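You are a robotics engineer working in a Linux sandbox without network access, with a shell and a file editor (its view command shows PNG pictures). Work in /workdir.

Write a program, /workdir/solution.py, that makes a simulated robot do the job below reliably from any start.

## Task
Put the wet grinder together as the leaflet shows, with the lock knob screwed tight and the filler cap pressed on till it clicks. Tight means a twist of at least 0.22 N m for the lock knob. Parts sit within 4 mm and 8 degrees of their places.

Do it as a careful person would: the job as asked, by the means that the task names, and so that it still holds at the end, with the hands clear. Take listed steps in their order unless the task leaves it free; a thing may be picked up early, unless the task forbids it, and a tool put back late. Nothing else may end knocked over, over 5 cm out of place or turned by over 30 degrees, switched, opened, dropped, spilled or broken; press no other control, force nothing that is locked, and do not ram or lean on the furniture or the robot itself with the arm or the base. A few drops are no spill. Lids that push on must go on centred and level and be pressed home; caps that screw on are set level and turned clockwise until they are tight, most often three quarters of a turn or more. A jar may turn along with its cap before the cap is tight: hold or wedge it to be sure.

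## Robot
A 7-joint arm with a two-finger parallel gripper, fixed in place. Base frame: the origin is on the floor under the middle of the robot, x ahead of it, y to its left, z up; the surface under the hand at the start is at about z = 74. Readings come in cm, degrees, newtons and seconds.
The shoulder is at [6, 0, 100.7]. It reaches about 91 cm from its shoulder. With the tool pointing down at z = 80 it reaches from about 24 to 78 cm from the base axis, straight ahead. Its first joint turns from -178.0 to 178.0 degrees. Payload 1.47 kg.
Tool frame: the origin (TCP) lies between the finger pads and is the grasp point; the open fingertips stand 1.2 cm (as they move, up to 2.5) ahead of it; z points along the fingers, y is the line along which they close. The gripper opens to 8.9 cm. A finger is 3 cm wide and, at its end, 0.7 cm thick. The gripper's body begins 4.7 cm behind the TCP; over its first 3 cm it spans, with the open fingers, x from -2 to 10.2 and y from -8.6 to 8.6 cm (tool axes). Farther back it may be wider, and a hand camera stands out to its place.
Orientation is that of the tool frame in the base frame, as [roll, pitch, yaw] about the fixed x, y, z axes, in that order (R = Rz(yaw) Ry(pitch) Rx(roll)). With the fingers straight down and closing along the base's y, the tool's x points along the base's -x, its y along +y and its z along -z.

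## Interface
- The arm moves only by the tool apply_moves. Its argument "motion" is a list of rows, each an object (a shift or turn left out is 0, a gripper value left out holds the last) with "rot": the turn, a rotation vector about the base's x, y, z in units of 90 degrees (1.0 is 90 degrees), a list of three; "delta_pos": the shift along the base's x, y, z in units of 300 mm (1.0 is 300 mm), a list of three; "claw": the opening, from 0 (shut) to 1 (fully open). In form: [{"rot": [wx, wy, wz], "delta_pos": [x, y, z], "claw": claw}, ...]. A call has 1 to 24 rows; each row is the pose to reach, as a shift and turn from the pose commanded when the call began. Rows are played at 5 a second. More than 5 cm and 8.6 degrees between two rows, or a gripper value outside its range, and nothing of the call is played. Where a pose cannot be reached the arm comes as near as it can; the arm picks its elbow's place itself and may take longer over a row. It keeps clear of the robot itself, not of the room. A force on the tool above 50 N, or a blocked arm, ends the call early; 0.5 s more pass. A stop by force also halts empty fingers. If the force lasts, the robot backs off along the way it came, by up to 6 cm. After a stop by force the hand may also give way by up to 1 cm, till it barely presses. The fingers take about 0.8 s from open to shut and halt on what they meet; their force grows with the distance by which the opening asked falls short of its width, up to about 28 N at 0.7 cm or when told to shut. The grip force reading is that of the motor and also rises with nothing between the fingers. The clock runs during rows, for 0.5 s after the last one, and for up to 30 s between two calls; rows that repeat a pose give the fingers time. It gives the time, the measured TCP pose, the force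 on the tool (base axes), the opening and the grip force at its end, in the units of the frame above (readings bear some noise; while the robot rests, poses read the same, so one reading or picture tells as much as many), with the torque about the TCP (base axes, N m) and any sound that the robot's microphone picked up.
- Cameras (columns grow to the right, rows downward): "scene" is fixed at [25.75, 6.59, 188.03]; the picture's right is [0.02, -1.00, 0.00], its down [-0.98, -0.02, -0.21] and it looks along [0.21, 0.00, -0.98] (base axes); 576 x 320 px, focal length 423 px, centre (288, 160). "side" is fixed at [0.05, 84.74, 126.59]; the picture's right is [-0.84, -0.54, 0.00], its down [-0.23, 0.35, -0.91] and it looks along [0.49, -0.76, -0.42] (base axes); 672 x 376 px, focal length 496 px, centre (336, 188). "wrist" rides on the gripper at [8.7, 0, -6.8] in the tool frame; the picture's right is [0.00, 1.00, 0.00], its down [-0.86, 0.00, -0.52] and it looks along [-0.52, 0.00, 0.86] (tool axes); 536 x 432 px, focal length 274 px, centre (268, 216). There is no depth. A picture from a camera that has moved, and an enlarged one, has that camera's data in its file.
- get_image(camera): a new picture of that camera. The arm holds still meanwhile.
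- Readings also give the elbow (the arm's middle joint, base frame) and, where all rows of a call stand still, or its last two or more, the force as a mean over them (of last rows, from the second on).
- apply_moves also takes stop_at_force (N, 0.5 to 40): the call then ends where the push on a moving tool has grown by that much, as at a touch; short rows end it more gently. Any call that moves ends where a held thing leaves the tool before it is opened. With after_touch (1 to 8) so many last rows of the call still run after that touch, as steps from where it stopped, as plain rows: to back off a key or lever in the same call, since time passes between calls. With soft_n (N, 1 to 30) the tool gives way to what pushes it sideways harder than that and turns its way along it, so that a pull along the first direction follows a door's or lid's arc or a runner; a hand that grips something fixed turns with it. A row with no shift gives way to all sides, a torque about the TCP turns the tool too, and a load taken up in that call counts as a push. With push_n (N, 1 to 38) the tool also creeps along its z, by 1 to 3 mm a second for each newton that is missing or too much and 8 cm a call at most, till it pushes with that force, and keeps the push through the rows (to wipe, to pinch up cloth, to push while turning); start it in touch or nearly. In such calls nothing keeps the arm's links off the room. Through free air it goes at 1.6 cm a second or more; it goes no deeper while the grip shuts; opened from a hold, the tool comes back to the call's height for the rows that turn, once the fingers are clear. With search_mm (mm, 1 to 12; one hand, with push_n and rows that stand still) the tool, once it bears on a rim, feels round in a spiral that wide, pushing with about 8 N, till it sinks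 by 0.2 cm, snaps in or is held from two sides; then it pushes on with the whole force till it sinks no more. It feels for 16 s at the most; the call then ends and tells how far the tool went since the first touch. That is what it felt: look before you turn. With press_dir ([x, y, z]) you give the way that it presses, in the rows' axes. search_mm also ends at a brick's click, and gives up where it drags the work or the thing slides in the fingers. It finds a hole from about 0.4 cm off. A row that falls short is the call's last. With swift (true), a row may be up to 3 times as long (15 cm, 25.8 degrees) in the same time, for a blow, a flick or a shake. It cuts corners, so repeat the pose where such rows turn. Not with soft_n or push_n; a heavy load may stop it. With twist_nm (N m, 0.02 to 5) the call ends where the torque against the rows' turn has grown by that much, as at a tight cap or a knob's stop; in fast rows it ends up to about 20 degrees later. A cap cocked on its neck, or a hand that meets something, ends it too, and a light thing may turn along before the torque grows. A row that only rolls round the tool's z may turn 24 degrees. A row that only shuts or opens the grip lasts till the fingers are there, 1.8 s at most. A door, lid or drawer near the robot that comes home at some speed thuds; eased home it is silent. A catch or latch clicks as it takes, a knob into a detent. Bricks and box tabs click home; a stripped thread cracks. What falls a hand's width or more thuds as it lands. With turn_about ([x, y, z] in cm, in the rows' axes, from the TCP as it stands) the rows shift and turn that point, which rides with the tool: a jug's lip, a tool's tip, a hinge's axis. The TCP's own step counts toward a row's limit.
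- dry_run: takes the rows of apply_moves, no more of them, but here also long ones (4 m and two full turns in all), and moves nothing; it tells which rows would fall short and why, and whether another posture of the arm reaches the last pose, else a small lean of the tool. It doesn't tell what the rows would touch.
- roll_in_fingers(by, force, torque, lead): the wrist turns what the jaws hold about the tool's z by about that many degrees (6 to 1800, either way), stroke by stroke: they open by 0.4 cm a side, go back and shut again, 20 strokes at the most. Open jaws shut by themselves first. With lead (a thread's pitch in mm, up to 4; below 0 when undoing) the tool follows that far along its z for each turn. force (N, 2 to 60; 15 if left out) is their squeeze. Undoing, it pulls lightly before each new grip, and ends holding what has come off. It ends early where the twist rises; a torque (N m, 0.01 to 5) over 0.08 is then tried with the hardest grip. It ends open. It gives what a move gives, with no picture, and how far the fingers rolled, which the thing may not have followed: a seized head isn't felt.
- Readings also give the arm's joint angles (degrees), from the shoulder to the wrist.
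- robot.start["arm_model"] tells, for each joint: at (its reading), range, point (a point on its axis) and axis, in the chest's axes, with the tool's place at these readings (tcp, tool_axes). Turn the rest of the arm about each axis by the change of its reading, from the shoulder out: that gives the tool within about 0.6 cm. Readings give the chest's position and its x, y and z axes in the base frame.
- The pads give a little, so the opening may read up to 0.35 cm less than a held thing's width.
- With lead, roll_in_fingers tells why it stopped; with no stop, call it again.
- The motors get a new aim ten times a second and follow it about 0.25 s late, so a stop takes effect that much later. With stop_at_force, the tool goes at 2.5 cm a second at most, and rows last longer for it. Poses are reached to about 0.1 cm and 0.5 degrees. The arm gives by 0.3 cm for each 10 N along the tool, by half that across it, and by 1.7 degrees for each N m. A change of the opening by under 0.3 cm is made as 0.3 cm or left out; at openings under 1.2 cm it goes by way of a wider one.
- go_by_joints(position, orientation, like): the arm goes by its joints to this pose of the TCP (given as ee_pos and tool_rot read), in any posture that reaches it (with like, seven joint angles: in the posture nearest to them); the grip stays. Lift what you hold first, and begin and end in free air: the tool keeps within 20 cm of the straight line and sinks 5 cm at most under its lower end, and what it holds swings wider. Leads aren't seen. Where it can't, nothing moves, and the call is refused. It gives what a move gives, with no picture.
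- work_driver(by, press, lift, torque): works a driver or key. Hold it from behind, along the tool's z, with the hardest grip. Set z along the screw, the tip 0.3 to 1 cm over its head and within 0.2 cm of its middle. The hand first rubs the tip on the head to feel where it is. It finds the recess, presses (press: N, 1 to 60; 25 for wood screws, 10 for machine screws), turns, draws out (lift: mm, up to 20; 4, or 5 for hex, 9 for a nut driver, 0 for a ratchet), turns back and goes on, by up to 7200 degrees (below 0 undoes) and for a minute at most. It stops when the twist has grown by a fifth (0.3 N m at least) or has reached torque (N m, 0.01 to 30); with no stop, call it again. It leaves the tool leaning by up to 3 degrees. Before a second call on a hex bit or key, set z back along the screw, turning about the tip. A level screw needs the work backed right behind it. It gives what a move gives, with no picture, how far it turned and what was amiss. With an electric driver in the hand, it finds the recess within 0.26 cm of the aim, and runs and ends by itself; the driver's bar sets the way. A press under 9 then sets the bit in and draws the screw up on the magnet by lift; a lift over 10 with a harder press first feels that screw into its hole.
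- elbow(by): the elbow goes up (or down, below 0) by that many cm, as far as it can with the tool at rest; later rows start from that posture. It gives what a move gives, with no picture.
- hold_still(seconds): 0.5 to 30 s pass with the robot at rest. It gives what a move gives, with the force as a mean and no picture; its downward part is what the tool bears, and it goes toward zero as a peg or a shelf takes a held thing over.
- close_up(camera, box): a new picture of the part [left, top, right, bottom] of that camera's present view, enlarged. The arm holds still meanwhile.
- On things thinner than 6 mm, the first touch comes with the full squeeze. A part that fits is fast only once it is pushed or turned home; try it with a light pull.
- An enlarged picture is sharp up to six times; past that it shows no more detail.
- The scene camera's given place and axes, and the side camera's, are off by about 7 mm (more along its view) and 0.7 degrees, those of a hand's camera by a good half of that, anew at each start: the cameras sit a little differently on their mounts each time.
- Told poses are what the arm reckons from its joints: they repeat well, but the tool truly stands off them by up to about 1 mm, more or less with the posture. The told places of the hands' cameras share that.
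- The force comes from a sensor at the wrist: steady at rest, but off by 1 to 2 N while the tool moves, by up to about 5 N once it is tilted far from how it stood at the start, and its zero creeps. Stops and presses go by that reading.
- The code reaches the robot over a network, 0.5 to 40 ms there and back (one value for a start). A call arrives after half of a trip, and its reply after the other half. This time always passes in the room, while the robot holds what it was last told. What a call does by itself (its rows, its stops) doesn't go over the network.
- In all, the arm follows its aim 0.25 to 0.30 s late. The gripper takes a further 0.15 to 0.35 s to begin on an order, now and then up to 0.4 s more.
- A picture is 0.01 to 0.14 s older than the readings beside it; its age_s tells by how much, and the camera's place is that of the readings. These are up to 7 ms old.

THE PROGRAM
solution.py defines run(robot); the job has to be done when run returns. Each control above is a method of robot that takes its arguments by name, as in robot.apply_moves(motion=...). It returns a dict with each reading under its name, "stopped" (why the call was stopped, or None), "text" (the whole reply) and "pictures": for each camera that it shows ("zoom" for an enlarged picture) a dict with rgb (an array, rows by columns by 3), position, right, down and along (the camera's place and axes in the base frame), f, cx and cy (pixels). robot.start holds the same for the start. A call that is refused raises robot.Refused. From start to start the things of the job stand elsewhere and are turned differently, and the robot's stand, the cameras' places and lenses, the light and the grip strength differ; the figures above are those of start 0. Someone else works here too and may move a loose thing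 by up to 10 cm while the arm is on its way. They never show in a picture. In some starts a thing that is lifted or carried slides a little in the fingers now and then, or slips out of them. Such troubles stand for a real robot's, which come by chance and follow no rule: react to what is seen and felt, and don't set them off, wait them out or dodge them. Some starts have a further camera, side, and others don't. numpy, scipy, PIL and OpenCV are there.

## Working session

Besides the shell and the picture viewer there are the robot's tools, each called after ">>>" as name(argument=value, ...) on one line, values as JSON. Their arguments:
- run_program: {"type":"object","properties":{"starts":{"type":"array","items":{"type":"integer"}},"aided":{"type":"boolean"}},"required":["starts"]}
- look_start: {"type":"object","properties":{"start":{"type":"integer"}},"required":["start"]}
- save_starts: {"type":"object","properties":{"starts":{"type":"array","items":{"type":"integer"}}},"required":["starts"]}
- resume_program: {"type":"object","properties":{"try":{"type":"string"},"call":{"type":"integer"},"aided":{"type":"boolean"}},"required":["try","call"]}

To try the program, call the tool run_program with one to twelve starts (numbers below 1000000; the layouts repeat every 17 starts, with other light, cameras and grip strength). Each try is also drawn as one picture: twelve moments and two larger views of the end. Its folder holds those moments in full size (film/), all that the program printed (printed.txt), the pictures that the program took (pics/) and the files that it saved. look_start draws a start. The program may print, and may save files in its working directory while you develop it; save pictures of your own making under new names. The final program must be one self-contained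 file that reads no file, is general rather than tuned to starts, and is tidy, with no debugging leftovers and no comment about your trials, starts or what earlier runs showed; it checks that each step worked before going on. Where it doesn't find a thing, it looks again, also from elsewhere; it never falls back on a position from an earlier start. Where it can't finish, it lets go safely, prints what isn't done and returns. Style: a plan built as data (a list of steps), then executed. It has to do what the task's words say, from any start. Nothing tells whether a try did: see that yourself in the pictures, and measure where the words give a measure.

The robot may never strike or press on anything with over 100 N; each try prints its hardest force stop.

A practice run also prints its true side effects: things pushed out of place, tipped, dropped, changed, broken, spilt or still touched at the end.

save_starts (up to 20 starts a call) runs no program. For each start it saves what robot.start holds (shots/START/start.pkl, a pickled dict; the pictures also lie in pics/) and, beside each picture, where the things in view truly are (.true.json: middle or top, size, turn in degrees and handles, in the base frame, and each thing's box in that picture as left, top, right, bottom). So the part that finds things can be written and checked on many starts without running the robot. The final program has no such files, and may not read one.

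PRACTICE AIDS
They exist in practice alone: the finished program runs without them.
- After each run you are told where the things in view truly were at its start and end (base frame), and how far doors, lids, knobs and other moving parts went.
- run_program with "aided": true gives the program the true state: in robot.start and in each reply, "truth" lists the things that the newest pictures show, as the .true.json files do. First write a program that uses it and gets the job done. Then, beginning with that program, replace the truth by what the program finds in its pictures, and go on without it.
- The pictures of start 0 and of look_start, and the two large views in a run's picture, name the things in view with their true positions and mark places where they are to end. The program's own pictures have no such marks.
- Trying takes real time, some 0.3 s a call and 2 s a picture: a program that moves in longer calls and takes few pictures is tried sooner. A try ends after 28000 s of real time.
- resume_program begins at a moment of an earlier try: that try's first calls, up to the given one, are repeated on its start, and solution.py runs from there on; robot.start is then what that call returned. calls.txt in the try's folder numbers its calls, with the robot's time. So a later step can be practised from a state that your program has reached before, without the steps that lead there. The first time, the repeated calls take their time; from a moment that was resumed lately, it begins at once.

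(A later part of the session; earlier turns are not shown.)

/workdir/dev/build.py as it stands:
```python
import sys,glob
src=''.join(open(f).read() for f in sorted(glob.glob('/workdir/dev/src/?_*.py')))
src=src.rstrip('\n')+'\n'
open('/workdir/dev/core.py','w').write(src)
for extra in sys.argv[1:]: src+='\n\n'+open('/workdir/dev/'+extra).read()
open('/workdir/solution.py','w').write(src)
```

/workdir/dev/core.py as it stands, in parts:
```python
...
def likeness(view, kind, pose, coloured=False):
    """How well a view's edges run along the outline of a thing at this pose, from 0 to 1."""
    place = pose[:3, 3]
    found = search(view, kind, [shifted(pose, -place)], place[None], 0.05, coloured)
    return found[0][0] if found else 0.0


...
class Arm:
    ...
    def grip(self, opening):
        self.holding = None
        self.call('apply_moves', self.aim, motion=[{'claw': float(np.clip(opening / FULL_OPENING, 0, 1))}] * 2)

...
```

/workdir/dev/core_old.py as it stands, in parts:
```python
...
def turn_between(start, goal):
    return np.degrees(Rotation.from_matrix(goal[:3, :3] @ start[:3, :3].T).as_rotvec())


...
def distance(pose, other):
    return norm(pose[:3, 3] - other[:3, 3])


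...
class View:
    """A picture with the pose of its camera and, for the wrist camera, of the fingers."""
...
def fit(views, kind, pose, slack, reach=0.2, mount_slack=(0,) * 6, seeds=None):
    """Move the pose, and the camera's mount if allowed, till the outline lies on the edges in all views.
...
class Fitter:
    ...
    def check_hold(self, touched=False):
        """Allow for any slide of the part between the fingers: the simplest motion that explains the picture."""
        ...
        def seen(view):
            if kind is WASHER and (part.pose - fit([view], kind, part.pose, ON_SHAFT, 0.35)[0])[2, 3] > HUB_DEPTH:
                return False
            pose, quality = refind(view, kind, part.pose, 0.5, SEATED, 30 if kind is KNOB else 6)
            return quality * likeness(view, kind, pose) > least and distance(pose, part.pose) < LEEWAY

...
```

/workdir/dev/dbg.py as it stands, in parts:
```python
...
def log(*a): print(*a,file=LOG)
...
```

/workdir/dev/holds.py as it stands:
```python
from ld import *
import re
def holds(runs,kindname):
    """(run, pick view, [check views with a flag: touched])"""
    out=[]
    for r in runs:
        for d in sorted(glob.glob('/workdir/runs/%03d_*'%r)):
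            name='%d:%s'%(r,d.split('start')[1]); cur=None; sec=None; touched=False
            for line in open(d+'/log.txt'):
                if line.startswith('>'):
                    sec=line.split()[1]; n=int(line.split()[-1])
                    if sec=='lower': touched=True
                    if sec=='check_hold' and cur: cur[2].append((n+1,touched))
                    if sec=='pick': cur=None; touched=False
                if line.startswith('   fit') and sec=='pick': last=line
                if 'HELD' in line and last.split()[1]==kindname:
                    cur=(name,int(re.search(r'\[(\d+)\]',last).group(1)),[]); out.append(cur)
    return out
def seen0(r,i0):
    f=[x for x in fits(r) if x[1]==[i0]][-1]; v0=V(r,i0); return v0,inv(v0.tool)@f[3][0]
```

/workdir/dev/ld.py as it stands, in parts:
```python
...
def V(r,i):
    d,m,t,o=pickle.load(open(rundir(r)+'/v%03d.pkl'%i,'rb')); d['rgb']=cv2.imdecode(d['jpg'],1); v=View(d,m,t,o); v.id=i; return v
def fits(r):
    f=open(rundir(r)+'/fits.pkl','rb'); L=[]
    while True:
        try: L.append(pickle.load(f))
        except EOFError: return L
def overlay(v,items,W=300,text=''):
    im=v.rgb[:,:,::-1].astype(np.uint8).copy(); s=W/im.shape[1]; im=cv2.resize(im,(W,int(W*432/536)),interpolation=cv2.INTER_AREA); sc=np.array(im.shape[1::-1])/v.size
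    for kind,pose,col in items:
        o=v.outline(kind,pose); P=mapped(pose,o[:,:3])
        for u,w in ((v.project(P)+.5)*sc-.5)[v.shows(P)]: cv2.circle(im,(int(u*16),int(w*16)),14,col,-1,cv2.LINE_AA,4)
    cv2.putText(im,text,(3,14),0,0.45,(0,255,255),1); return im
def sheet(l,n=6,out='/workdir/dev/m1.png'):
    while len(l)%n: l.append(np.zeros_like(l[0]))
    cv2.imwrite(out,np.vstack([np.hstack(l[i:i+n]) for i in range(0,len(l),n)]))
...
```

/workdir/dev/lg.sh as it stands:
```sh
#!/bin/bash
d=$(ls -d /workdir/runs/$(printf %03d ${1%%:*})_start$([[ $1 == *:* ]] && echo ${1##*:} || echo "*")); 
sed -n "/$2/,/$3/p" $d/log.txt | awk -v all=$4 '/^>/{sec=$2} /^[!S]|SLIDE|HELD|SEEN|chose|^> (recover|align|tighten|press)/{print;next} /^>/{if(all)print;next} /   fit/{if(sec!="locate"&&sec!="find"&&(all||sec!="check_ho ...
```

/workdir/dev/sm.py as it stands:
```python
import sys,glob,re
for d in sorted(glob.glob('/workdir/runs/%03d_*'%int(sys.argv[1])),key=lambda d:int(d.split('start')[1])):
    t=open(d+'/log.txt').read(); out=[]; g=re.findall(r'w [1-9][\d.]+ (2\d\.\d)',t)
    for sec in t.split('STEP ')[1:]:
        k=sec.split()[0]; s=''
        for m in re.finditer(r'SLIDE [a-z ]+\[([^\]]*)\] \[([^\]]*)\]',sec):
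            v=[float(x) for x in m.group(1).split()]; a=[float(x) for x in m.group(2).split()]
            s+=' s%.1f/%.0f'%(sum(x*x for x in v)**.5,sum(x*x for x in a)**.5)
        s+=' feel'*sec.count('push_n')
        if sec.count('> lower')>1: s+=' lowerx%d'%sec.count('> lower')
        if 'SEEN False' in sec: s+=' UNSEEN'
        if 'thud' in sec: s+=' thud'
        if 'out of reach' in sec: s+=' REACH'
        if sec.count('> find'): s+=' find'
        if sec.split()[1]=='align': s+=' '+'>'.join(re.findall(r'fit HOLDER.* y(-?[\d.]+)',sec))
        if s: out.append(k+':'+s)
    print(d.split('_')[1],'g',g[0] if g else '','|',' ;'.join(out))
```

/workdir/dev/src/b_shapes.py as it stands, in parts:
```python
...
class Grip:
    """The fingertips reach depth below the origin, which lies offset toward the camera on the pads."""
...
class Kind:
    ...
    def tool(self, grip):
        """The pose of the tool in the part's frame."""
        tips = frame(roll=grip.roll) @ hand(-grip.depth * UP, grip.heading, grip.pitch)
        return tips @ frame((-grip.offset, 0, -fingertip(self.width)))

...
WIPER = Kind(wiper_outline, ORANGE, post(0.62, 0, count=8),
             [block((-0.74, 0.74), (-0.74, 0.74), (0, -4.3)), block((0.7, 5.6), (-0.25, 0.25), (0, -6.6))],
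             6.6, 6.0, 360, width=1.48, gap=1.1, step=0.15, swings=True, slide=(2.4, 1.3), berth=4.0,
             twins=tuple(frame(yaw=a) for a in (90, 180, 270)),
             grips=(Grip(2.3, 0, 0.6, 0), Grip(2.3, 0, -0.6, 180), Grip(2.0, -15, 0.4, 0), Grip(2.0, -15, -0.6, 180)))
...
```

```bash
cd /workdir/dev; cat > t38.py <<'E'
from holds import *
import core_old, core, time, types
kn=sys.argv[1]; runs=list(map(int,sys.argv[2].split(',')))
def check(mod,v,seen,kn):
    f=mod.Fitter.__new__(mod.Fitter); kind=getattr(mod,kn)
    vv=mod.View.__new__(mod.View); vv.__dict__=v.__dict__
    f.arm=types.SimpleNamespace(tool=v.tool,look=lambda *a:vv)
    f.bench=types.SimpleNamespace(load=types.SimpleNamespace(kind=kind),held=seen.copy()); f.as_seen=seen
    f.check_hold(); return f.as_seen
def seenat(mod,r,i0):
    f=[x for x in fits(r) if x[1]==[i0]][-1]; v0=V(r,i0); vv=mod.View.__new__(mod.View); vv.__dict__=v0.__dict__
    p,q,_=mod.fit([vv],getattr(mod,kn),f[2],mod.IN_HAND,0.15); return inv(v0.tool)@(p if q>0.4 else f[2])
def d(a,b): return '%s %5.1f'%((b-a)[[0,2],3],turn_between(a,b)[1])
n=0;T=0
for r,i0,cs in holds(runs,kn):
    so,sn=seenat(core_old,r,i0),seenat(core,r,i0)
    for i,t in cs:
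        v=V(r,i); o=check(core_old,v,so,kn); t0=time.time(); w=check(core,v,sn,kn); T+=time.time()-t0; n+=1
        if o is not so or w is not sn: print(r,i,'T'*t,'old',d(so,o),'new',d(sn,w),'<<<<'*int(distance(o,w)>0.15 or norm(turn_between(o,w))>2.5),flush=True)
        so,sn=o,w
print(n,T/n)
E
export OMP_NUM_THREADS=1; (timeout 560 python t38.py WIPER 50,52,53,54,55,56,57,59,63,64 > o1.txt 2>&1 &  timeout 560 python t38.py STONE 55,56,57,59,63,64 > o2.txt 2>&1; wait); cat o1.txt; echo; grep -c . o2.txt; grep -E "<<<|^[0-9]+ [0-9.]+$" o2.txt
```

```text
50:60 74  old [-0.55  0.34]  10.5 new [-0.48  0.11]  12.2 <<<<
50:60 75 T old [0.24 0.97]  19.6 new [0. 0.]   0.0 <<<<
50:63 69  old [ 0.18 -0.03]  -1.5 new [ 0.19 -0.03]  -1.5 
52:54 76  old [-0.16  0.11]   2.6 new [0. 0.]   0.0 <<<<
52:81 78  old [-0.03  0.1 ]  -1.4 new [-0.03  0.1 ]  -1.4 
52:81 79 T old [-0.1   0.02]   0.0 new [-0.1   0.02]   0.0 
53:85 72  old [0.09 0.11]  -6.2 new [0.09 0.12]  -6.2 
53:88 69  old [0.13 0.12]  -4.5 new [0.13 0.13]  -4.5 
53:91 74  old [-0.11  1.55] -15.8 new [0.83 2.06] -12.8 <<<<
53:91 75 T old [0.75 0.61]   2.0 new [ 0.04 -0.16]   0.0 <<<<
53:93 66  old [0.1  0.12]  -4.9 new [0.09 0.13]  -4.9 
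53:93 73  old [-0.48  1.3 ]   0.2 new [-0.62  1.44]  -0.4 <<<<
53:95 68  old [0.34 0.18]   1.7 new [0.34 0.17]   1.7 
53:95 69 T old [-0.4   0.27]  -2.6 new [-0.41  0.27]  -2.6 
54:94 67  old [-0.07 -0.08]   1.8 new [-0.06 -0.09]   1.8 
56:101 145  old [-0.25  0.46]   2.2 new [-0.17  0.4 ]   2.5 
57:101 85  old [-0.28  0.18]   4.8 new [-0.24  0.15]   4.9 
57:109 67  old [0.23 0.08]  -5.5 new [0.24 0.08]  -5.5 
57:110 68  old [0.2 0.1]  -5.7 new [0.2  0.11]  -5.8 
57:112 69  old [ 0.09 -0.06]   0.8 new [ 0.09 -0.06]   0.8 
57:115 76  old [-0.1   0.07]   0.3 new [-0.1   0.07]   0.3 
59:129 71  old [-0.03  0.1 ]  -1.2 new [-0.03  0.1 ]  -1.2 
59:129 78  old [-0.18  0.15]   2.9 new [-0.13  0.11]   3.0 
59:131 76  old [-0.1   0.07]   2.2 new [0. 0.]   0.0 
59:131 77  old [-0.18  0.09]   2.7 new [-0.32  0.2 ]   4.8 
63:110 90  old [0.05 0.13]  -4.8 new [0.05 0.13]  -4.8 
63:110 97  old [-0.24  0.9 ]   4.6 new [-0.06  0.72]   5.2 <<<<
63:115 93  old [-0.08  0.06]   0.4 new [-0.08  0.06]   0.4 
64:106 112  old [-0.14  0.04]   4.5 new [-0.1   0.01]   4.6 
212 0.956367275624905

10
64:106 89  old [0. 0.]   0.0 new [-0.13  0.04]   3.6 <<<<
176 0.7056774578311227
```

```bash
cd /workdir/dev; cat > t39.py <<'E'
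import sys; sys.argv=['x','WIPER','999']
exec(open('t38.py').read().split('n=0;T=0')[0])
ims=[]
for r,i0,cs in holds([50,53,63],'WIPER'):
    if (r,cs[0][0] if cs else 0) and not any((r,i) in (('50:60',74),('53:93',73),('63:110',97),('53:91',74)) for i,t in cs): continue
    so,sn=seenat(core_old,r,i0),seenat(core,r,i0)
    for i,t in cs:
        v=V(r,i); o=check(core_old,v,so,kn); w=check(core,v,sn,kn)
        if o is not so or w is not sn:
            for nm,p in (('old',o),('new',w)):
                P=v.tool@p; q=fit([v],WIPER,P,(0.01,)*6,0.12)[1]
                im=overlay(v,[(WIPER,P,(0,255,0))],800,''); im=im[120:620,300:500].copy()
                cv2.putText(im,'%s %d %s'%(r,i,nm),(3,14),0,0.45,(0,255,255),1); cv2.putText(im,'q%.2f l%.2f'%(q,likeness(v,WIPER,P)),(3,32),0,0.45,(0,255,255),1); ims.append(im)
        so,sn=o,w
sheet(ims,6)
E
python t39.py; ./lg.sh 50:60 "STEP 8" "STEP 9"
```

```text
STEP 8 place second wiper robot
 chose 2.73 0.0 Grip(depth=2.3,pitch=0,offset=0.6,heading=0,roll=0.0) 0.0
 fit WIPER [71] [ 46.46 -19.96 81. ] y-90.7 t0.0 d [-0.02 -0. 0. ] q0.93
 fit WIPER [70,71] [ 46.44 -20.02 80.94] y-90.7 t0.0 d [ 0.02 -0. -0.05] q0.93
 500.9 2 [46.38,-20.63,81.12] [-179.6,-0.1,88.8] F [-0.7,0.3,0.1] M [-0.05,-0.1,0.0] w 1.51 24.6
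 fit WIPER [72] [ 46.4 -20.06 80.96] y-90.8 t1.0 d [ 0.01 -0.03 0.01] q0.93
 HELD second wiper pick [0.61 0. 0.18] seen-held (([-0.03, 0.01,-0.01]),([ 0.12,-0.86,-0.39]))
 fit HOLDER [73] [48.31 6.2 92.39] y-177.7 t0.0 d [0.01 0.03 0. ] q0.76
 SLIDE second wiper [-0.51 0.03 0.31] [-0.19 10.54 0.55]
 520.1 20 {sf: 6.0} [44.64,6.08,93.25] [179.9,11.3,3.0] F [-2.2,0.9,0.4] M [-0.17,-0.11,0.05] w 1.51 23.7 stopped in row 12: FORCE
 521.2 10 {sf: 6.0} [44.64,6.09,93.25] [179.9,11.2,3.0] F [-1.3,0.6,0.1] M [-0.1,-0.09,0.02] w 1.51 23.7 stopped in row 3: FORCE
 SLIDE second wiper [0.26 0.01 0.84] [ 0.1 20.23 0.53]
 532.3 2 {'push_n': 10,} [44.28,6.27,91.31] [-179.8,6.1,2.1] F [-0.5,-0.2,1.5] M [-0.1,-0.04,0.01] w 1.51 23.8 the tool went since the first touch: [-0.35,0.17,-1.93] stopped in row 2: it sank and bea
 fit WIPER [76] [44.54 6.2 91.32] y-178.4 t0.2 d [-0.05 -0.03 -0.07] q0.63
 SEEN True lk 0.30
STEP 9 place pressure plate robot
```

View /workdir/dev/m1.png

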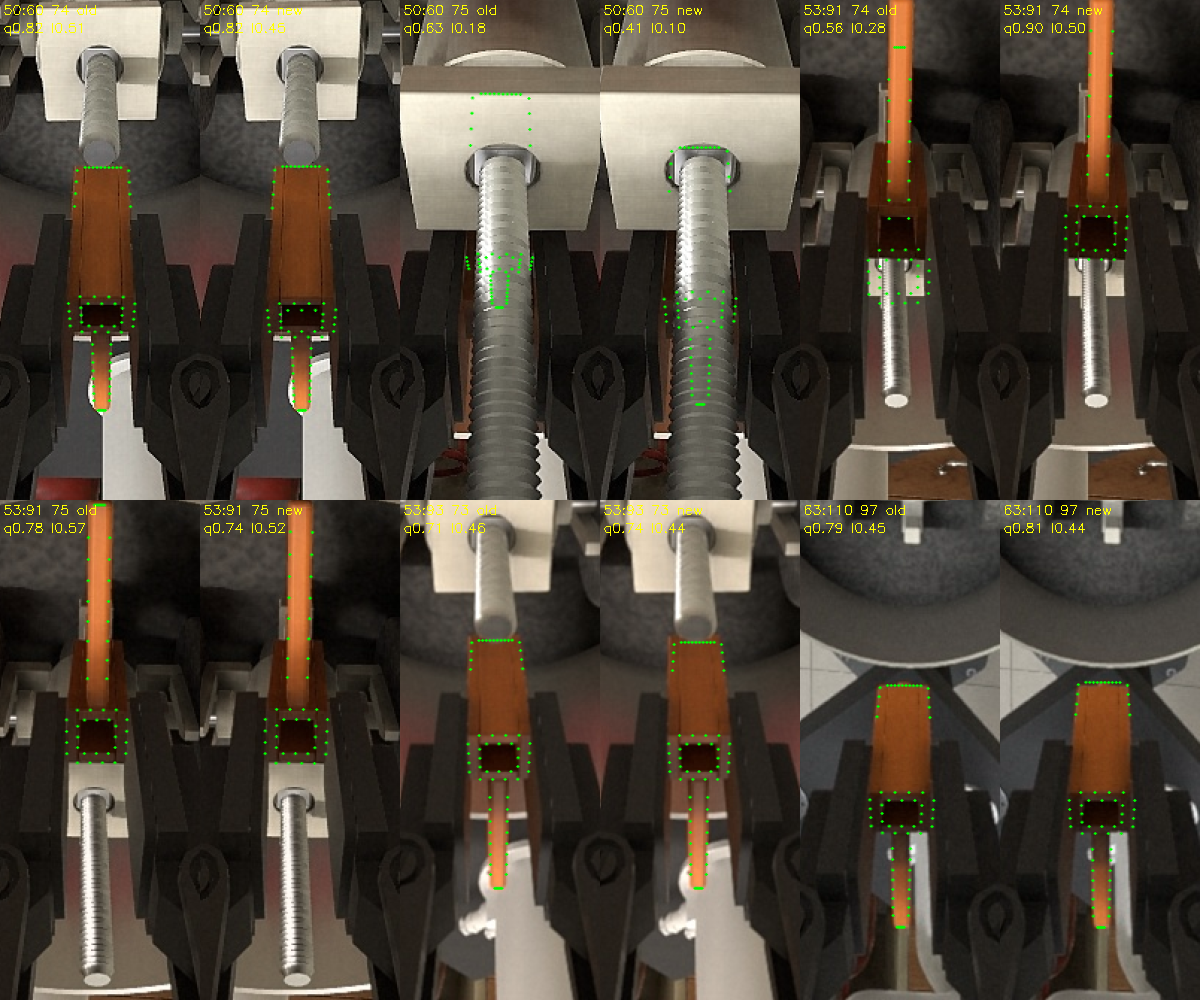

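```bash
cd /workdir/dev; cat > x_slide.py <<'E'
_pk=Fitter.pick; _rng=np.random.default_rng(int(time.time()*1000)%100000)
def pick(self,part,grip,top_view):
    if part.kind is not WIPER or part.disturbed: return _pk(self,part,grip,top_view)
    dz,dx,dp=_rng.uniform(0.3,1.6),_rng.uniform(-0.7,0.7),_rng.uniform(0,14)
    nominal=inv(WIPER.tool(grip))
    for s in (1,-1):
        g=Grip(grip.depth-dz,grip.pitch+s*dp,float(np.clip(grip.offset+dx,-1.1,1.1)),grip.heading)
        if (turn_between(nominal,inv(WIPER.tool(g)))[1]>0)==(grip.heading==0): break
    _pk(self,part,g,top_view)
    b=self.bench; true=self.as_seen; E=true@inv(b.held)
    pickle.dump((COUNT[0],true,E@nominal),open('inj%03d.pkl'%COUNT[0],'wb'))
    log('  HELD injected',(b.held-nominal)[:3,3],turn_between(nominal,b.held))
    b.held,self.as_seen=nominal,E@nominal
Fitter.pick=pick
_STOP=8
E
python build.py dbg.py x_slide.py
```

```text
(no output)
```

>>> run_program(starts=[154,144,146,155,147,149,150,152])

```text
start 154: the program ran to its end; ended at 680 s after 359 calls; force stops 0; side effects: none; picture: runs/075_start154/film.png
truly, at the start (base frame, cm): wet grinder middle [45.0, 17.9, 85.6], turned -85.0 degrees; drive ring middle [55.1, -4.4, 75.0], turned -88.0 degrees; grinder drum middle [34.5, 42.5, 79.4], turned -90.0 degrees; nylon washer middle [55.5, -15.9, 75.4], turned -88.0 degrees; roller holder middle [46.2, -6.2, 77.3], turned -88.0 degrees; roller stone middle [31.1, -5.5, 78.2], turned -88.0 degrees; batter wiper middle [38.1, -5.7, 77.7], turned -178.0 degrees; roller stone middle [31.4, -14.8, 78.2], turned -88.0 degrees; batter wiper middle [38.4, -13.7, 77.7], turned -178.0 degrees; pressure plate middle [47.0, -15.4, 75.2], turned -88.0 degrees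; steel spring middle [54.8, -10.7, 75.3], turned -88.0 degrees; drum lid middle [59.9, 45.4, 77.9], turned -85.0 degrees; lock knob middle [62.6, -4.6, 75.5], turned -88.0 degrees; filler cap middle [62.6, -14.1, 75.1], turned -88.0 degrees; teal tray middle [46.3, -10.2, 76.7], turned -88.0 degrees
truly, at the end (base frame, cm): wet grinder middle [45.0, 17.9, 85.6], turned -85.0 degrees; drive ring middle [40.1, 17.6, 82.1], turned 8.0 degrees; grinder drum middle [40.1, 17.6, 88.1], turned -114.0 degrees; nylon washer middle [40.0, 17.6, 91.4], turned 20.0 degrees; roller holder middle [40.1, 17.5, 89.5], turned -81.0 degrees; roller stone middle [40.9, 12.6, 88.3], turned -81.0 degrees; batter wiper middle [46.0, 18.5, 88.1], turned -81.0 degrees; roller stone middle [39.3, 22.6, 88.3], turned 99.0 degrees; batter wiper middle [39.4, -11.1, 77.7], turned -179.0 degrees; pressure plate middle [47.0, -15.4, 75.2], turned -88.0 degrees; steel spring middle [54.8, -10.7, 75.3], turned -88.0 degrees; drum lid middle [59.9, 45.4, 77.9], turned -85.0 degrees; lock knob middle [62.6, -4.7, 75.5], turned -88.0 degrees; filler cap middle [62.6, -14.2, 75.1], turned -88.0 degrees; teal tray middle [46.3, -10.2, 76.7], turned -88.0 degrees
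place second wiper: the arm fell short of its aim or touched something
place second wiper: there is no room to grip it
place second wiper: there is no room to grip it
place second wiper: there is no room to grip it
place second wiper: there is no room to grip it
Giving up: could not place the second wiper.  Not done: place second wiper, place pressure plate, place spring, place lock knob, tighten lock knob, place lid, place filler cap, press filler cap

start 144: the program ran to its end; ended at 520 s after 301 calls; force stops 0; side effects: none; picture: runs/075_start144/film.png
truly, at the start (base frame, cm): wet grinder middle [32.6, 41.1, 85.6], turned -41.0 degrees; drive ring middle [56.0, 35.6, 75.0], turned -48.0 degrees; grinder drum middle [9.0, 54.2, 79.4], turned -38.0 degrees; nylon washer middle [63.6, 27.0, 75.4], turned -48.0 degrees; roller holder middle [50.3, 28.5, 77.3], turned -48.0 degrees; roller stone middle [38.3, 19.3, 78.2], turned -48.0 degrees; batter wiper middle [43.8, 23.7, 77.7], turned -138.0 degrees; roller stone middle [44.5, 12.4, 78.2], turned -48.0 degrees; batter wiper middle [49.1, 17.7, 77.7], turned -138.0 degrees; pressure plate middle [56.8, 21.9, 75.2], turned -48.0 degrees; steel spring middle [59.8, 30.5, 75.3], turned -48.0 degrees; drum lid middle [25.0, 75.0, 77.9], turned -51.0 degrees; lock knob middle [61.9, 40.2, 75.5], turned -48.0 degrees; filler cap middle [68.0, 32.9, 75.1], turned -48.0 degrees; teal tray middle [52.9, 25.5, 76.7], turned -48.0 degrees
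truly, at the end (base frame, cm): wet grinder middle [32.6, 41.1, 85.6], turned -41.0 degrees; grinder drum middle [29.4, 37.4, 88.1], turned -47.0 degrees; roller holder middle [29.4, 37.4, 89.4], turned -40.0 degrees; roller stone middle [25.4, 40.6, 88.3], turned 142.0 degrees; batter wiper middle [33.2, 42.0, 88.1], turned -40.0 degrees; roller stone middle [33.2, 34.2, 88.3], turned -39.0 degrees; batter wiper middle [25.6, 32.8, 88.1], turned 141.0 degrees; pressure plate middle [56.8, 21.9, 75.2], turned -48.0 degrees; steel spring middle [59.8, 30.5, 75.3], turned -48.0 degrees; drum lid middle [25.0, 75.0, 77.9], turned -51.0 degrees; lock knob middle [61.9, 40.2, 75.5], turned -48.0 degrees; filler cap middle [68.0, 32.9, 75.1], turned -48.0 degrees
Giving up: stop.  Not done: place pressure plate, place spring, place lock knob, tighten lock knob, place lid, place filler cap, press filler cap

start 146: the program ran to its end; ended at 586 s after 322 calls; force stops 0; side effects: none; picture: runs/075_start146/film.png
truly, at the start (base frame, cm): wet grinder middle [39.2, -29.9, 85.6], turned -135.0 degrees; drive ring middle [31.8, -50.9, 75.0], turned -135.0 degrees; grinder drum middle [51.5, -5.4, 79.4], turned -132.0 degrees; nylon washer middle [23.7, -59.0, 75.4], turned -135.0 degrees; roller holder middle [24.4, -45.6, 77.3], turned -135.0 degrees; roller stone middle [14.6, -34.2, 78.2], turned -135.0 degrees; batter wiper middle [19.3, -39.4, 77.7], turned 135.0 degrees; roller stone middle [8.0, -40.8, 78.2], turned -135.0 degrees; batter wiper middle [13.6, -45.1, 77.7], turned 135.0 degrees; pressure plate middle [18.2, -52.5, 75.2], turned -135.0 degrees; steel spring middle [27.0, -55.0, 75.3], turned -135.0 degrees; drum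 lid middle [70.4, -22.4, 77.9], turned -144.0 degrees; lock knob middle [36.8, -56.6, 75.5], turned -135.0 degrees; filler cap middle [29.8, -63.1, 75.1], turned -135.0 degrees; teal tray middle [21.6, -48.4, 76.7], turned -135.0 degrees
truly, at the end (base frame, cm): wet grinder middle [39.2, -29.9, 85.6], turned -135.0 degrees; grinder drum middle [35.7, -26.5, 88.1], turned 177.0 degrees; roller holder middle [35.7, -26.4, 89.4], turned -132.0 degrees; roller stone middle [39.1, -22.6, 88.3], turned 48.0 degrees; batter wiper middle [40.2, -30.4, 88.1], turned -132.0 degrees; roller stone middle [32.4, -30.2, 88.3], turned -132.0 degrees; batter wiper middle [31.3, -22.4, 88.1], turned 48.0 degrees; pressure plate middle [18.2, -52.5, 75.2], turned -135.0 degrees; steel spring middle [27.0, -55.0, 75.3], turned -135.0 degrees; drum lid middle [70.4, -22.4, 77.9], turned -144.0 degrees; lock knob middle [36.8, -56.6, 75.5], turned -135.0 degrees; filler cap middle [29.8, -63.1, 75.1], turned -135.0 degrees
survey bench: not found: grinder
Giving up: stop.  Not done: place pressure plate, place spring, place lock knob, tighten lock knob, place lid, place filler cap, press filler cap

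start 155: the program ran to its end; ended at 591 s after 335 calls; force stops 0; side effects: none; picture: runs/075_start155/film.png
truly, at the start (base frame, cm): wet grinder middle [36.6, -33.9, 85.6], turned -137.0 degrees; drive ring middle [31.8, -58.0, 75.0], turned -135.0 degrees; grinder drum middle [50.9, -12.0, 79.4], turned -135.0 degrees; nylon washer middle [23.7, -66.1, 75.4], turned -135.0 degrees; roller holder middle [24.4, -52.7, 77.3], turned -135.0 degrees; roller stone middle [14.6, -41.3, 78.2], turned -135.0 degrees; batter wiper middle [19.3, -46.5, 77.7], turned 135.0 degrees; roller stone middle [8.0, -47.9, 78.2], turned -135.0 degrees; batter wiper middle [13.6, -52.1, 77.7], turned 135.0 degrees; pressure plate middle [18.2, -59.5, 75.2], turned -135.0 degrees; steel spring middle [27.0, -62.1, 75.3], turned -135.0 degrees; drum lid middle [71.0, -28.5, 77.9], turned -138.0 degrees; lock knob middle [36.8, -63.6, 75.5], turned -135.0 degrees; filler cap middle [29.8, -70.2, 75.1], turned -135.0 degrees; teal tray middle [21.6, -55.5, 76.7], turned -135.0 degrees
truly, at the end (base frame, cm): wet grinder middle [36.6, -33.9, 85.6], turned -137.0 degrees; grinder drum middle [33.2, -30.3, 88.1], turned -155.0 degrees; roller holder middle [33.2, -30.3, 89.4], turned -132.0 degrees; roller stone middle [36.8, -26.6, 88.3], turned 47.0 degrees; batter wiper middle [37.6, -34.4, 88.1], turned -132.0 degrees; roller stone middle [29.8, -34.0, 88.3], turned -133.0 degrees; batter wiper middle [28.8, -26.3, 88.1], turned 48.0 degrees; pressure plate middle [18.2, -59.5, 75.2], turned -135.0 degrees; steel spring middle [27.0, -62.1, 75.3], turned -135.0 degrees; drum lid middle [71.0, -28.5, 77.9], turned -138.0 degrees; lock knob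 middle [36.8, -63.6, 75.5], turned -135.0 degrees; filler cap middle [29.8, -70.1, 75.1], turned -135.0 degrees
Giving up: stop.  Not done: place pressure plate, place spring, place lock knob, tighten lock knob, place lid, place filler cap, press filler cap

start 147: the program ran to its end; ended at 548 s after 312 calls; force stops 0; side effects: none; picture: runs/075_start147/film.png
truly, at the start (base frame, cm): wet grinder middle [48.4, -29.7, 85.6], turned -134.0 degrees; drive ring middle [37.8, -51.6, 75.0], turned -136.0 degrees; grinder drum middle [58.0, -4.9, 79.4], turned -135.0 degrees; nylon washer middle [29.5, -59.6, 75.4], turned -136.0 degrees; roller holder middle [30.5, -46.2, 77.3], turned -136.0 degrees; roller stone middle [20.9, -34.6, 78.2], turned -136.0 degrees; batter wiper middle [25.5, -39.9, 77.7], turned 134.0 degrees; roller stone middle [14.2, -41.1, 78.2], turned -136.0 degrees; batter wiper middle [19.7, -45.5, 77.7], turned 134.0 degrees; pressure plate middle [24.2, -52.9, 75.2], turned -136.0 degrees; steel spring middle [32.9, -55.7, 75.3], turned -136.0 degrees; drum lid middle [78.9, -21.3, 77.9], turned -125.0 degrees; lock knob middle [42.7, -57.4, 75.5], turned -136.0 degrees; filler cap middle [35.6, -63.8, 75.1], turned -136.0 degrees; teal tray middle [27.6, -49.0, 76.7], turned -136.0 degrees
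truly, at the end (base frame, cm): wet grinder middle [48.4, -29.7, 85.6], turned -134.0 degrees; drive ring middle [45.0, -26.3, 82.1], turned -12.0 degrees; grinder drum middle [44.9, -26.3, 88.1], turned -166.0 degrees; roller holder middle [44.9, -26.3, 89.4], turned -132.0 degrees; roller stone middle [41.6, -30.1, 88.3], turned -131.0 degrees; batter wiper middle [49.4, -30.3, 88.1], turned -132.0 degrees; roller stone middle [48.2, -22.5, 88.3], turned 49.0 degrees; batter wiper middle [40.4, -22.4, 88.1], turned 49.0 degrees; pressure plate middle [24.2, -52.9, 75.2], turned -136.0 degrees; steel spring middle [32.9, -55.6, 75.3], turned -136.0 degrees; drum lid middle [78.9, -21.3, 77.9], turned -125.0 degrees; lock knob middle [42.7, -57.4, 75.5], turned -136.0 degrees; filler cap middle [35.6, -63.8, 75.1], turned -136.0 degrees
Giving up: stop.  Not done: place pressure plate, place spring, place lock knob, tighten lock knob, place lid, place filler cap, press filler cap

start 149: the program ran to its end; ended at 581 s after 330 calls; force stops 0; side effects: none; picture: runs/075_start149/film.png
truly, at the start (base frame, cm): wet grinder middle [60.4, 2.2, 85.6], turned -87.0 degrees; drive ring middle [68.5, -19.1, 75.0], turned -92.0 degrees; grinder drum middle [49.9, 28.8, 79.4], turned -83.0 degrees; nylon washer middle [68.1, -30.6, 75.4], turned -92.0 degrees; roller holder middle [59.5, -20.2, 77.3], turned -92.0 degrees; roller stone middle [44.5, -18.5, 78.2], turned -92.0 degrees; batter wiper middle [51.5, -19.1, 77.7], turned 178.0 degrees; roller stone middle [44.1, -27.8, 78.2], turned -92.0 degrees; batter wiper middle [51.2, -27.1, 77.7], turned 178.0 degrees; pressure plate middle [59.6, -29.5, 75.2], turned -92.0 degrees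; steel spring middle [67.8, -25.4, 75.3], turned -92.0 degrees; drum lid middle [74.6, 28.2, 77.9], turned -92.0 degrees; lock knob middle [76.0, -19.9, 75.5], turned -92.0 degrees; filler cap middle [75.3, -29.4, 75.1], turned -92.0 degrees; teal tray middle [59.3, -24.2, 76.7], turned -92.0 degrees
truly, at the end (base frame, cm): wet grinder middle [60.4, 2.2, 85.6], turned -87.0 degrees; drive ring middle [55.5, 2.0, 82.1], turned 157.0 degrees; grinder drum middle [55.5, 2.0, 88.1], turned -106.0 degrees; roller holder middle [55.5, 2.0, 89.4], turned -85.0 degrees; roller stone middle [55.0, 7.0, 88.3], turned 96.0 degrees; batter wiper middle [61.5, 2.5, 88.1], turned -85.0 degrees; roller stone middle [55.9, -3.1, 88.3], turned -85.0 degrees; batter wiper middle [49.5, 1.5, 88.1], turned 95.0 degrees; pressure plate middle [59.6, -29.5, 75.2], turned -92.0 degrees; steel spring middle [67.8, -25.4, 75.3], turned -92.0 degrees; drum lid middle [74.6, 28.2, 77.9], turned -92.0 degrees; lock knob middle [76.0, -19.9, 75.5], turned -92.0 degrees; filler cap middle [75.3, -29.4, 75.1], turned -92.0 degrees
Giving up: stop.  Not done: place pressure plate, place spring, place lock knob, tighten lock knob, place lid, place filler cap, press filler cap

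start 150: the program ran to its end; ended at 555 s after 312 calls; force stops 0; side effects: none; picture: runs/075_start150/film.png
truly, at the start (base frame, cm): wet grinder middle [29.4, 45.5, 85.6], turned -43.0 degrees; drive ring middle [51.2, 37.9, 75.0], turned -44.0 degrees; grinder drum middle [6.1, 57.0, 79.4], turned -41.0 degrees; nylon washer middle [59.5, 30.0, 75.4], turned -44.0 degrees; roller holder middle [46.1, 30.4, 77.3], turned -44.0 degrees; roller stone middle [34.9, 20.3, 78.2], turned -44.0 degrees; batter wiper middle [40.0, 25.2, 77.7], turned -134.0 degrees; roller stone middle [41.6, 13.9, 78.2], turned -44.0 degrees; batter wiper middle [45.7, 19.6, 77.7], turned -134.0 degrees; pressure plate middle [53.0, 24.4, 75.2], turned -44.0 degrees; steel spring middle [55.4, 33.2, 75.3], turned -44.0 degrees; drum lid middle [21.4, 78.1, 77.9], turned -45.0 degrees; lock knob middle [56.7, 43.0, 75.5], turned -44.0 degrees; filler cap middle [63.4, 36.2, 75.1], turned -44.0 degrees; teal tray middle [48.9, 27.6, 76.7], turned -44.0 degrees
truly, at the end (base frame, cm): wet grinder middle [29.4, 45.5, 85.6], turned -43.0 degrees; grinder drum middle [25.9, 41.9, 88.1], turned -68.0 degrees; roller holder middle [25.9, 41.9, 89.4], turned -41.0 degrees; roller stone middle [29.9, 38.5, 88.3], turned -41.0 degrees; batter wiper middle [29.8, 46.4, 88.1], turned -41.0 degrees; roller stone middle [22.1, 45.2, 88.3], turned 139.0 degrees; batter wiper middle [22.0, 37.3, 88.1], turned 139.0 degrees; pressure plate middle [53.0, 24.4, 75.2], turned -44.0 degrees; steel spring middle [55.4, 33.2, 75.3], turned -44.0 degrees; drum lid middle [21.4, 78.1, 77.9], turned -45.0 degrees; lock knob middle [56.7, 43.0, 75.5], turned -44.0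 degrees; filler cap middle [63.4, 36.2, 75.1], turned -44.0 degrees
Giving up: stop.  Not done: place pressure plate, place spring, place lock knob, tighten lock knob, place lid, place filler cap, press filler cap

start 152: the program ran to its end; ended at 579 s after 332 calls; force stops 0; side effects: none; picture: runs/075_start152/film.png
truly, at the start (base frame, cm): wet grinder middle [42.3, 36.4, 85.6], turned -48.0 degrees; drive ring middle [61.5, 28.3, 75.0], turned -45.0 degrees; grinder drum middle [17.4, 45.6, 79.4], turned -44.0 degrees; nylon washer middle [69.7, 20.2, 75.4], turned -45.0 degrees; roller holder middle [56.2, 20.9, 77.3], turned -45.0 degrees; roller stone middle [44.8, 11.0, 78.2], turned -45.0 degrees; batter wiper middle [50.0, 15.8, 77.7], turned -135.0 degrees; roller stone middle [51.4, 4.5, 78.2], turned -45.0 degrees; batter wiper middle [55.7, 10.1, 77.7], turned -135.0 degrees; pressure plate middle [63.1, 14.7, 75.2], turned -45.0 degrees; steel spring middle [65.6, 23.5, 75.3], turned -45.0 degrees; drum lid middle [33.1, 69.0, 77.9], turned -23.0 degrees; lock knob middle [67.2, 33.2, 75.5], turned -45.0 degrees; filler cap middle [73.7, 26.3, 75.1], turned -45.0 degrees; teal tray middle [59.0, 18.0, 76.7], turned -45.0 degrees
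truly, at the end (base frame, cm): wet grinder middle [42.3, 36.4, 85.6], turned -48.0 degrees; drive ring middle [38.7, 33.1, 82.1], turned 93.0 degrees; grinder drum middle [38.7, 33.1, 88.1], turned -73.0 degrees; roller holder middle [38.7, 33.0, 89.4], turned -46.0 degrees; roller stone middle [42.3, 29.5, 88.3], turned -45.0 degrees; batter wiper middle [43.0, 37.2, 88.1], turned -46.0 degrees; roller stone middle [35.2, 36.7, 88.3], turned 135.0 degrees; batter wiper middle [34.4, 28.9, 88.1], turned 134.0 degrees; pressure plate middle [63.1, 14.7, 75.2], turned -45.0 degrees; steel spring middle [65.6, 23.5, 75.3], turned -45.0 degrees; drum lid middle [33.1, 69.0, 77.9], turned -23.0 degrees; lock knob middle [67.2, 33.2, 75.5], turned -45.0 degrees; filler cap middle [73.7, 26.3, 75.1], turned -45.0 degrees
Giving up: stop.  Not done: place pressure plate, place spring, place lock knob, tighten lock knob, place lid, place filler cap, press filler cap
```

```bash
cd /workdir/dev; python sm.py 75; ./lg.sh 75:154 "STEP 8" "there is no room" 1 | grep -v "fit " | cut -c1-190 | head -60
```

```text
start144 g 20.6 | 1: s0.9/0 s1.5/0 ;4: -128.5 ;7: s1.4/4 ;8: s1.4/3
start146 g 28.1 | 1: s0.5/0 s1.1/0 ;3: s0.1/2 ;4: 138.4 ;6: s0.3/2 ;7: s0.7/5 ;8: s1.6/7
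start147 g 21.0 | 1: s0.4/0 ;4: 139.0 ;7: s1.1/1 feel ;8: s1.1/3
start149 g 27.7 | 0: lowerx2 ;1: s0.3/0 ;4: -174.4 ;7: s0.6/8 ;8: s0.9/4
start150 g 27.7 | 3: feel ;4: -130.9 ;7: s1.4/9 ;8: s0.6/3
start152 g 27.7 | 0: lowerx2 ;4: -135.1 ;7: s0.5/4 ;8: s0.4/6
start154 g 27.8 | 4: -172.7 ;7: s0.9/2 ;8: s1.2/16 s0.6/17 s0.9/27 s1.8/3 s0.7/11 s1.1/2 s0.6/1 feel feel feel feel lowerx2
start155 g 27.7 | 0: lowerx2 ;1: s1.5/0 s0.1/1 s0.4/0 ;4: 136.9 ;7: s1.2/8 ;8: s1.5/10 feel
STEP 8 place second wiper robot
> locate first wiper
 486.2 4 [43.73,17.99,103.18] [-180.0,-1.8,7.4] F [0.2,-0.4,0.0] M [0.07,0.01,0.0] w 2.59 0.1 
 489.8 15 [34.23,-6.72,103.24] [-179.8,-18.1,-49.6] F [0.6,-0.6,0.0] M [0.09,0.07,-0.01] w 2.59 0.0 
 491.7 7 [34.21,-6.74,91.2] [-179.8,-18.1,-49.5] F [0.0,-0.3,0.5] M [0.07,0.0,0.0] w 2.59 0.0 
> transfer second wiper first wiper
> choose second wiper first wiper
 chose 2.84 0.0 Grip(depth=2.3,pitch=0,offset=0.6,heading=0,roll=0.0) 0.0
> pick first wiper
 493.1 2 [34.22,-6.74,91.21] [-179.8,-18.1,-49.5] F [0.1,-0.2,0.4] M [0.06,0.01,0.0] w 2.59 0.0
 497.2 18 [36.31,-8.8,88.92] [179.9,-2.6,21.1] F [0.3,-0.3,0.2] M [0.06,0.03,0.01] w 2.59 0.1 
 501.4 18 [38.27,-10.91,86.48] [-180.0,12.8,91.6] F [0.5,-0.2,0.1] M [0.03,0.05,-0.02] w 2.59 0.0 
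 502.8 4 [38.3,-10.88,84.64] [-180.0,12.8,91.6] F [0.0,-0.3,0.5] M [0.06,-0.02,0.0] w 2.59 0.0 
 503.8 2 [38.31,-10.9,84.12] [-180.0,12.8,91.6] F [-0.1,-0.4,0.0] M [0.07,-0.04,0.0] w 2.59 0.1 
 504.7 2 [38.34,-10.91,83.83] [-180.0,12.8,91.6] F [0.1,-0.2,0.2] M [0.04,0.0,-0.01] w 2.59 0.0 
 506.9 8 {sf: 5} [38.31,-10.87,81.6] [-180.0,12.9,91.6] F [0.6,-0.7,0.5] M [0.12,0.07,-0.03] w 2.59 0.0 
 508.4 2 [38.32,-10.88,81.6] [-180.0,12.9,91.6] F [0.6,-0.6,0.4] M [0.12,0.07,-0.03] w 1.52 27.2
 HELD first wiper pick [-0.27 0. 0.71] seen-held (([-0.08,-0.03, 0.02]),([-0.6 ,-0.47,-0.36]))
 HELD injected [-0.87 0. 0.52] [ 0. 12.9 0. ]
> lift first wiper
 510.6 8 [38.31,-10.86,84.06] [-180.0,12.8,91.6] F [0.3,-0.3,-0.1] M [0.06,0.02,-0.03] w 1.52 27.6 
> sight roller holder
 513.2 10 [38.26,-10.85,105.02] [-180.0,12.8,91.6] F [0.4,-0.4,-0.2] M [0.07,0.04,-0.02] w 1.52 27.8 
 517.8 20 [33.19,16.66,105.01] [-179.9,0.0,7.1] F [0.1,-0.7,0.2] M [0.1,-0.01,0.0] w 1.47 28.0 
 519.1 4 [33.22,16.62,102.87] [-179.9,0.0,7.1] F [0.2,-0.5,0.1] M [0.09,0.02,0.01] w 1.47 28.1 
 520.6 4 [33.18,16.62,108.5] [-179.9,0.0,7.1] F [0.4,-0.3,-0.3] M [0.06,0.04,0.0] w 1.47 27.8 
> check_hold
 SLIDE first wiper [-1.02 0.01 0.6 ] [ 0.14 16.03 -0.03]
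 522.9 4 [33.15,16.67,108.92] [-179.9,0.0,7.1] F [0.3,-0.3,0.3] M [0.04,0.03,0.0] w 1.47 27.5 
 524.5 5 [37.17,17.12,108.91] [179.9,16.1,7.0] F [0.6,-0.2,-0.3] M [0.02,0.06,-0.01] w 1.47 27.3 
 526.4 7 [37.16,17.14,98.37] [179.9,16.1,7.0] F [0.6,-0.3,0.3] M [0.04,0.05,-0.01] w 1.47 28.6 
> check_hold
 528.8 4 [37.18,17.15,97.2] [179.9,16.0,7.0] F [0.3,-0.5,0.3] M [0.06,0.0,-0.02] w 1.47 28.4 
 529.8 2 [37.16,17.14,96.62] [179.9,16.1,7.0] F [0.4,-0.2,0.2] M [0.03,0.0,-0.01] w 1.47 27.9 
 530.7 2 [37.18,17.16,96.32] [179.9,16.0,7.0] F [0.1,-0.5,0.1] M [0.07,-0.03,-0.02] w 1.47 27.8 
> lower second wiper
 534.6 24 {sf: 6.0} [37.13,17.16,93.41] [179.9,16.1,7.0] F [-0.7,-0.9,0.9] M [0.07,0.12,-0.05] w 1.47 27.8 stopped in row 17: FORCE
 535.6 10 {sf: 6.0} [37.12,17.16,93.41] [179.9,16.1,7.0] F [-0.7,-0.8,0.9] M [0.07,0.04,-0.03] w 1.47 27.9 stopped in row 2: FORCE
> check_hold
 SLIDE first wiper [-0.63 -0. -0.08] [ -0.41 -16.66 0.04]
 543.4 2 {'push_n': 10,} [37.05,17.07,93.41] [179.6,15.3,6.2] F [0.1,-0.4,0.1] M [0.06,0.02,-0.02] w 1.47 28.1 the tool went since the first touch: [-0.09,-0.13,0.02] stopped in row 2: it sa
 544.6 11 {sf: 6.0} [37.03,17.08,93.4] [179.7,14.9,6.2] F [-0.3,-0.7,1.2] M [0.09,0.05,-0.04] w 1.47 28.3 stopped in row 3: FORCE
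> check_hold
 SLIDE first wiper [-0.91 0. 0.12] [ 0.48 27.05 0.49]
 562.8 2 {'push_n': 10,} [36.86,17.06,93.36] [-180.0,13.4,5.6] F [-0.3,-5.7,12.1] M [0.33,-0.42,-0.07] w 1.47 27.2 the tool went since the first touch: [-0.2,-0.02,0.0]
 563.8 11 {sf: 6.0} [36.84,17.1,93.39] [179.7,13.9,5.4] F [-0.1,-2.1,2.7] M [0.14,-0.14,-0.06] w 1.47 27.4 stopped in row 2: FORCE
> check_hold
 SLIDE first wiper [-0.93 0.04 1.55] [ 0.47 2.52 -0.55]
 568.0 13 [36.66,17.2,98.42] [179.8,14.6,5.9] F [0.9,-0.7,0.1] M [0.1,0.08,-0.04] w 1.47 27.8 
> sight roller holder
 569.5 5 [36.5,17.28,107.41] [179.5,15.3,5.8] F [0.5,-0.6,0.2] M [0.09,0.02,-0.04] w 1.47 27.9 
 570.9 4 [37.81,17.36,107.33] [179.0,29.4,7.5] F [0.5,-0.6,0.1] M [0.06,-0.01,-0.05] w 1.47 27.6 
 572.3 4 [37.94,17.39,103.4] [179.0,29.3,7.0] F [0.3,-0.4,0.2] M [0.05,-0.03,-0.03] w 1.47 27.8 
 573.8 4 [37.95,17.43,109.05] [179.0,29.3,7.0] F [0.6,-0.7,0.1] M [0.08,0.01,-0.06] w 1.47 28.2 
> check_hold
 SLIDE first wiper [ 0.27 -0.01 0.62] [ 0.66 10.9 -0.43]
 576.2 4 [40.44,17.6,108.96] [177.6,40.0,5.5] F [0.5,-0.3,0.3] M [0.03,-0.05,-0.04] w 1.47 28.5 
 578.2 7 [40.06,17.66,98.57] [177.9,40.3,5.9] F [-7.4,-1.4,6.2] M [-0.03,0.16,-0.03] w 1.47 28.2 
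> check_hold
 580.6 4 [40.26,17.64,97.44] [178.0,40.6,5.7] F [-12.9,-2.3,13.0] M [0.05,0.36,-0.11] w 1.47 28.0 
```

```bash
cd /workdir/dev; sed -n '1,/STEP 0/p' ../runs/075_start146/log.txt | grep -v "fit \(TRAY\|DRUM\|LID\)" | awk '/calibrate/{exit} {print}' | cut -c1-150 | awk '/fit/{split($NF,a,"q"); if(a[2]<0.3) next} {print}' | head -70
```

```text
> survey calls 0 views 0
   fit GRINDER [1] [ 36.48 -26.49  72.74] y-44.6 t0.0 d [ 0.08 -0.09 -1.26] q0.97
   fit GRINDER [1] [ 44.08 -33.98  72.83] y135.4 t0.0 d [ 0.63 -0.77 -1.17] q0.66
   fit GRINDER [1] [ 47.34 -37.2   73.02] y135.4 t0.0 d [-0.26 -0.4  -0.98] q0.51
   fit GRINDER [1] [ 40.27 -30.21  72.88] y-44.8 t0.0 d [-0.28 -0.21 -1.12] q0.50
   fit GRINDER [1] [ 21.97 -27.18  73.95] y-23.4 t0.0 d [-0.03  0.02 -0.05] q0.38
   4.4 go_by 0  [32.43, -22.91, 117.69] [179.8, -15.1, -40.9] F [-0.2, -0.2, -0.1] M [0.03, -0.02, 0.0] w 8.88 0.1 J [1 0 0] 
> find calls 1 views 1
   6.3 apply 7  [42.82, -26.72, 111.86] [-179.9, -27.8, -35.9] F [0.0, 0.5, 0.4] M [-0.07, 0.02, -0.04] w 8.88 0.0 J [ 2  2 -1] 
   fit GRINDER [2] [ 36.06 -27.14  74.65] y-47.2 t0.0 d [0.81 0.64 0.65] q0.46
   fit GRINDER [2] [ 42.91 -34.49  75.17] y133.0 t0.0 d [0.61 0.1  1.17] q0.41
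   fit GRINDER [2] [ 45.42 -36.91  75.77] y133.7 t0.0 d [-0.24  1.27  1.77] q0.46
   fit GRINDER [2] [ 39.32 -30.65  74.64] y-47.9 t0.0 d [0.72 0.73 0.64] q0.37
   9.7 apply 9  [54.54, -13.87, 111.91] [-179.9, -27.8, -16.3] F [-0.4, 0.1, 0.1] M [-0.03, -0.06, 0.0] w 8.88 0.0 J [11  5 -3] 
   fit GRINDER [3] [ 38.68 -24.26  74.3 ] y-47.1 t0.0 d [-0.19 -0.31  0.3 ] q0.45
   fit GRINDER [3] [ 46.03 -36.86  74.05] y-135.2 t0.0 d [-0.04 -0.11  0.05] q0.41
   fit GRINDER [3] [ 39.4  -42.5   75.41] y44.4 t0.0 d [-0.11  1.54  1.41] q0.30
   14.1 apply 17  [25.62, -35.46, 111.89] [-179.7, -28.1, -61.2] F [0.0, 0.0, 0.1] M [-0.02, 0.02, 0.0] w 8.88 0.0 J [-7 -6  5] 
   fit GRINDER [4] [ 36.6  -29.13  75.05] y-37.9 t0.0 d [-0.82  0.62  1.05] q0.35
   fit GRINDER [4] [ 44.76 -35.56  74.93] y141.4 t0.0 d [-0.59 -0.04  0.93] q0.41
   19.6 apply 21  [45.95, 6.32, 111.93] [-179.8, -28.0, 8.7] F [-0.4, 0.3, 0.1] M [-0.04, -0.05, -0.05] w 8.88 0.0 J [0 0 0] 
   fit GRINDER [5] [ 39.28 -25.13  75.26] y-146.9 t0.0 d [0.03 1.42 1.26] q0.41
   fit GRINDER [5] [ 33.31 -32.7   74.64] y44.9 t0.0 d [ 2.   -0.38  0.64] q0.39
   24.3 apply 20  [47.85, -36.37, 111.87] [-179.7, -27.8, -41.2] F [-0.5, 0.2, 0.3] M [-0.03, -0.05, 0.01] w 8.88 0.0 J [-25  -4   3] 
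   fit GRINDER [6] [ 37.03 -26.84  74.02] y-44.8 t0.0 d [ 0.14 -0.28  0.02] q0.76
   fit GRINDER [6] [ 44.37 -34.12  73.5 ] y135.2 t0.0 d [ 0.43 -0.76 -0.5 ] q0.71
   fit GRINDER [6] [ 45.37 -38.38  74.97] y134.4 t0.0 d [0.49 0.18 0.97] q0.51
   fit GRINDER [6] [ 38.07 -31.45  74.  ] y-46.3 t0.0 d [0.23 0.3  0.  ] q0.41
> find calls 6 views 6
   27.7 apply 9  [31.03, -37.95, 111.93] [-179.7, -28.0, -56.8] F [0.1, 0.4, 0.3] M [-0.06, 0.03, -0.02] w 8.88 0.1 J [-26 -19  14] 
> find calls 7 views 7
   30.7 apply 8  [42.5, -27.16, 111.96] [180.0, -28.0, -36.8] F [-0.5, 0.1, 0.2] M [-0.03, -0.05, 0.0] w 8.88 0.0 J [-19 -14  10] 
   34.4 apply 9  [54.33, -14.43, 111.9] [-179.9, -27.7, -16.8] F [-0.3, 0.4, 0.3] M [-0.07, -0.03, -0.03] w 8.88 0.1 J [-13  -6   4] 
```

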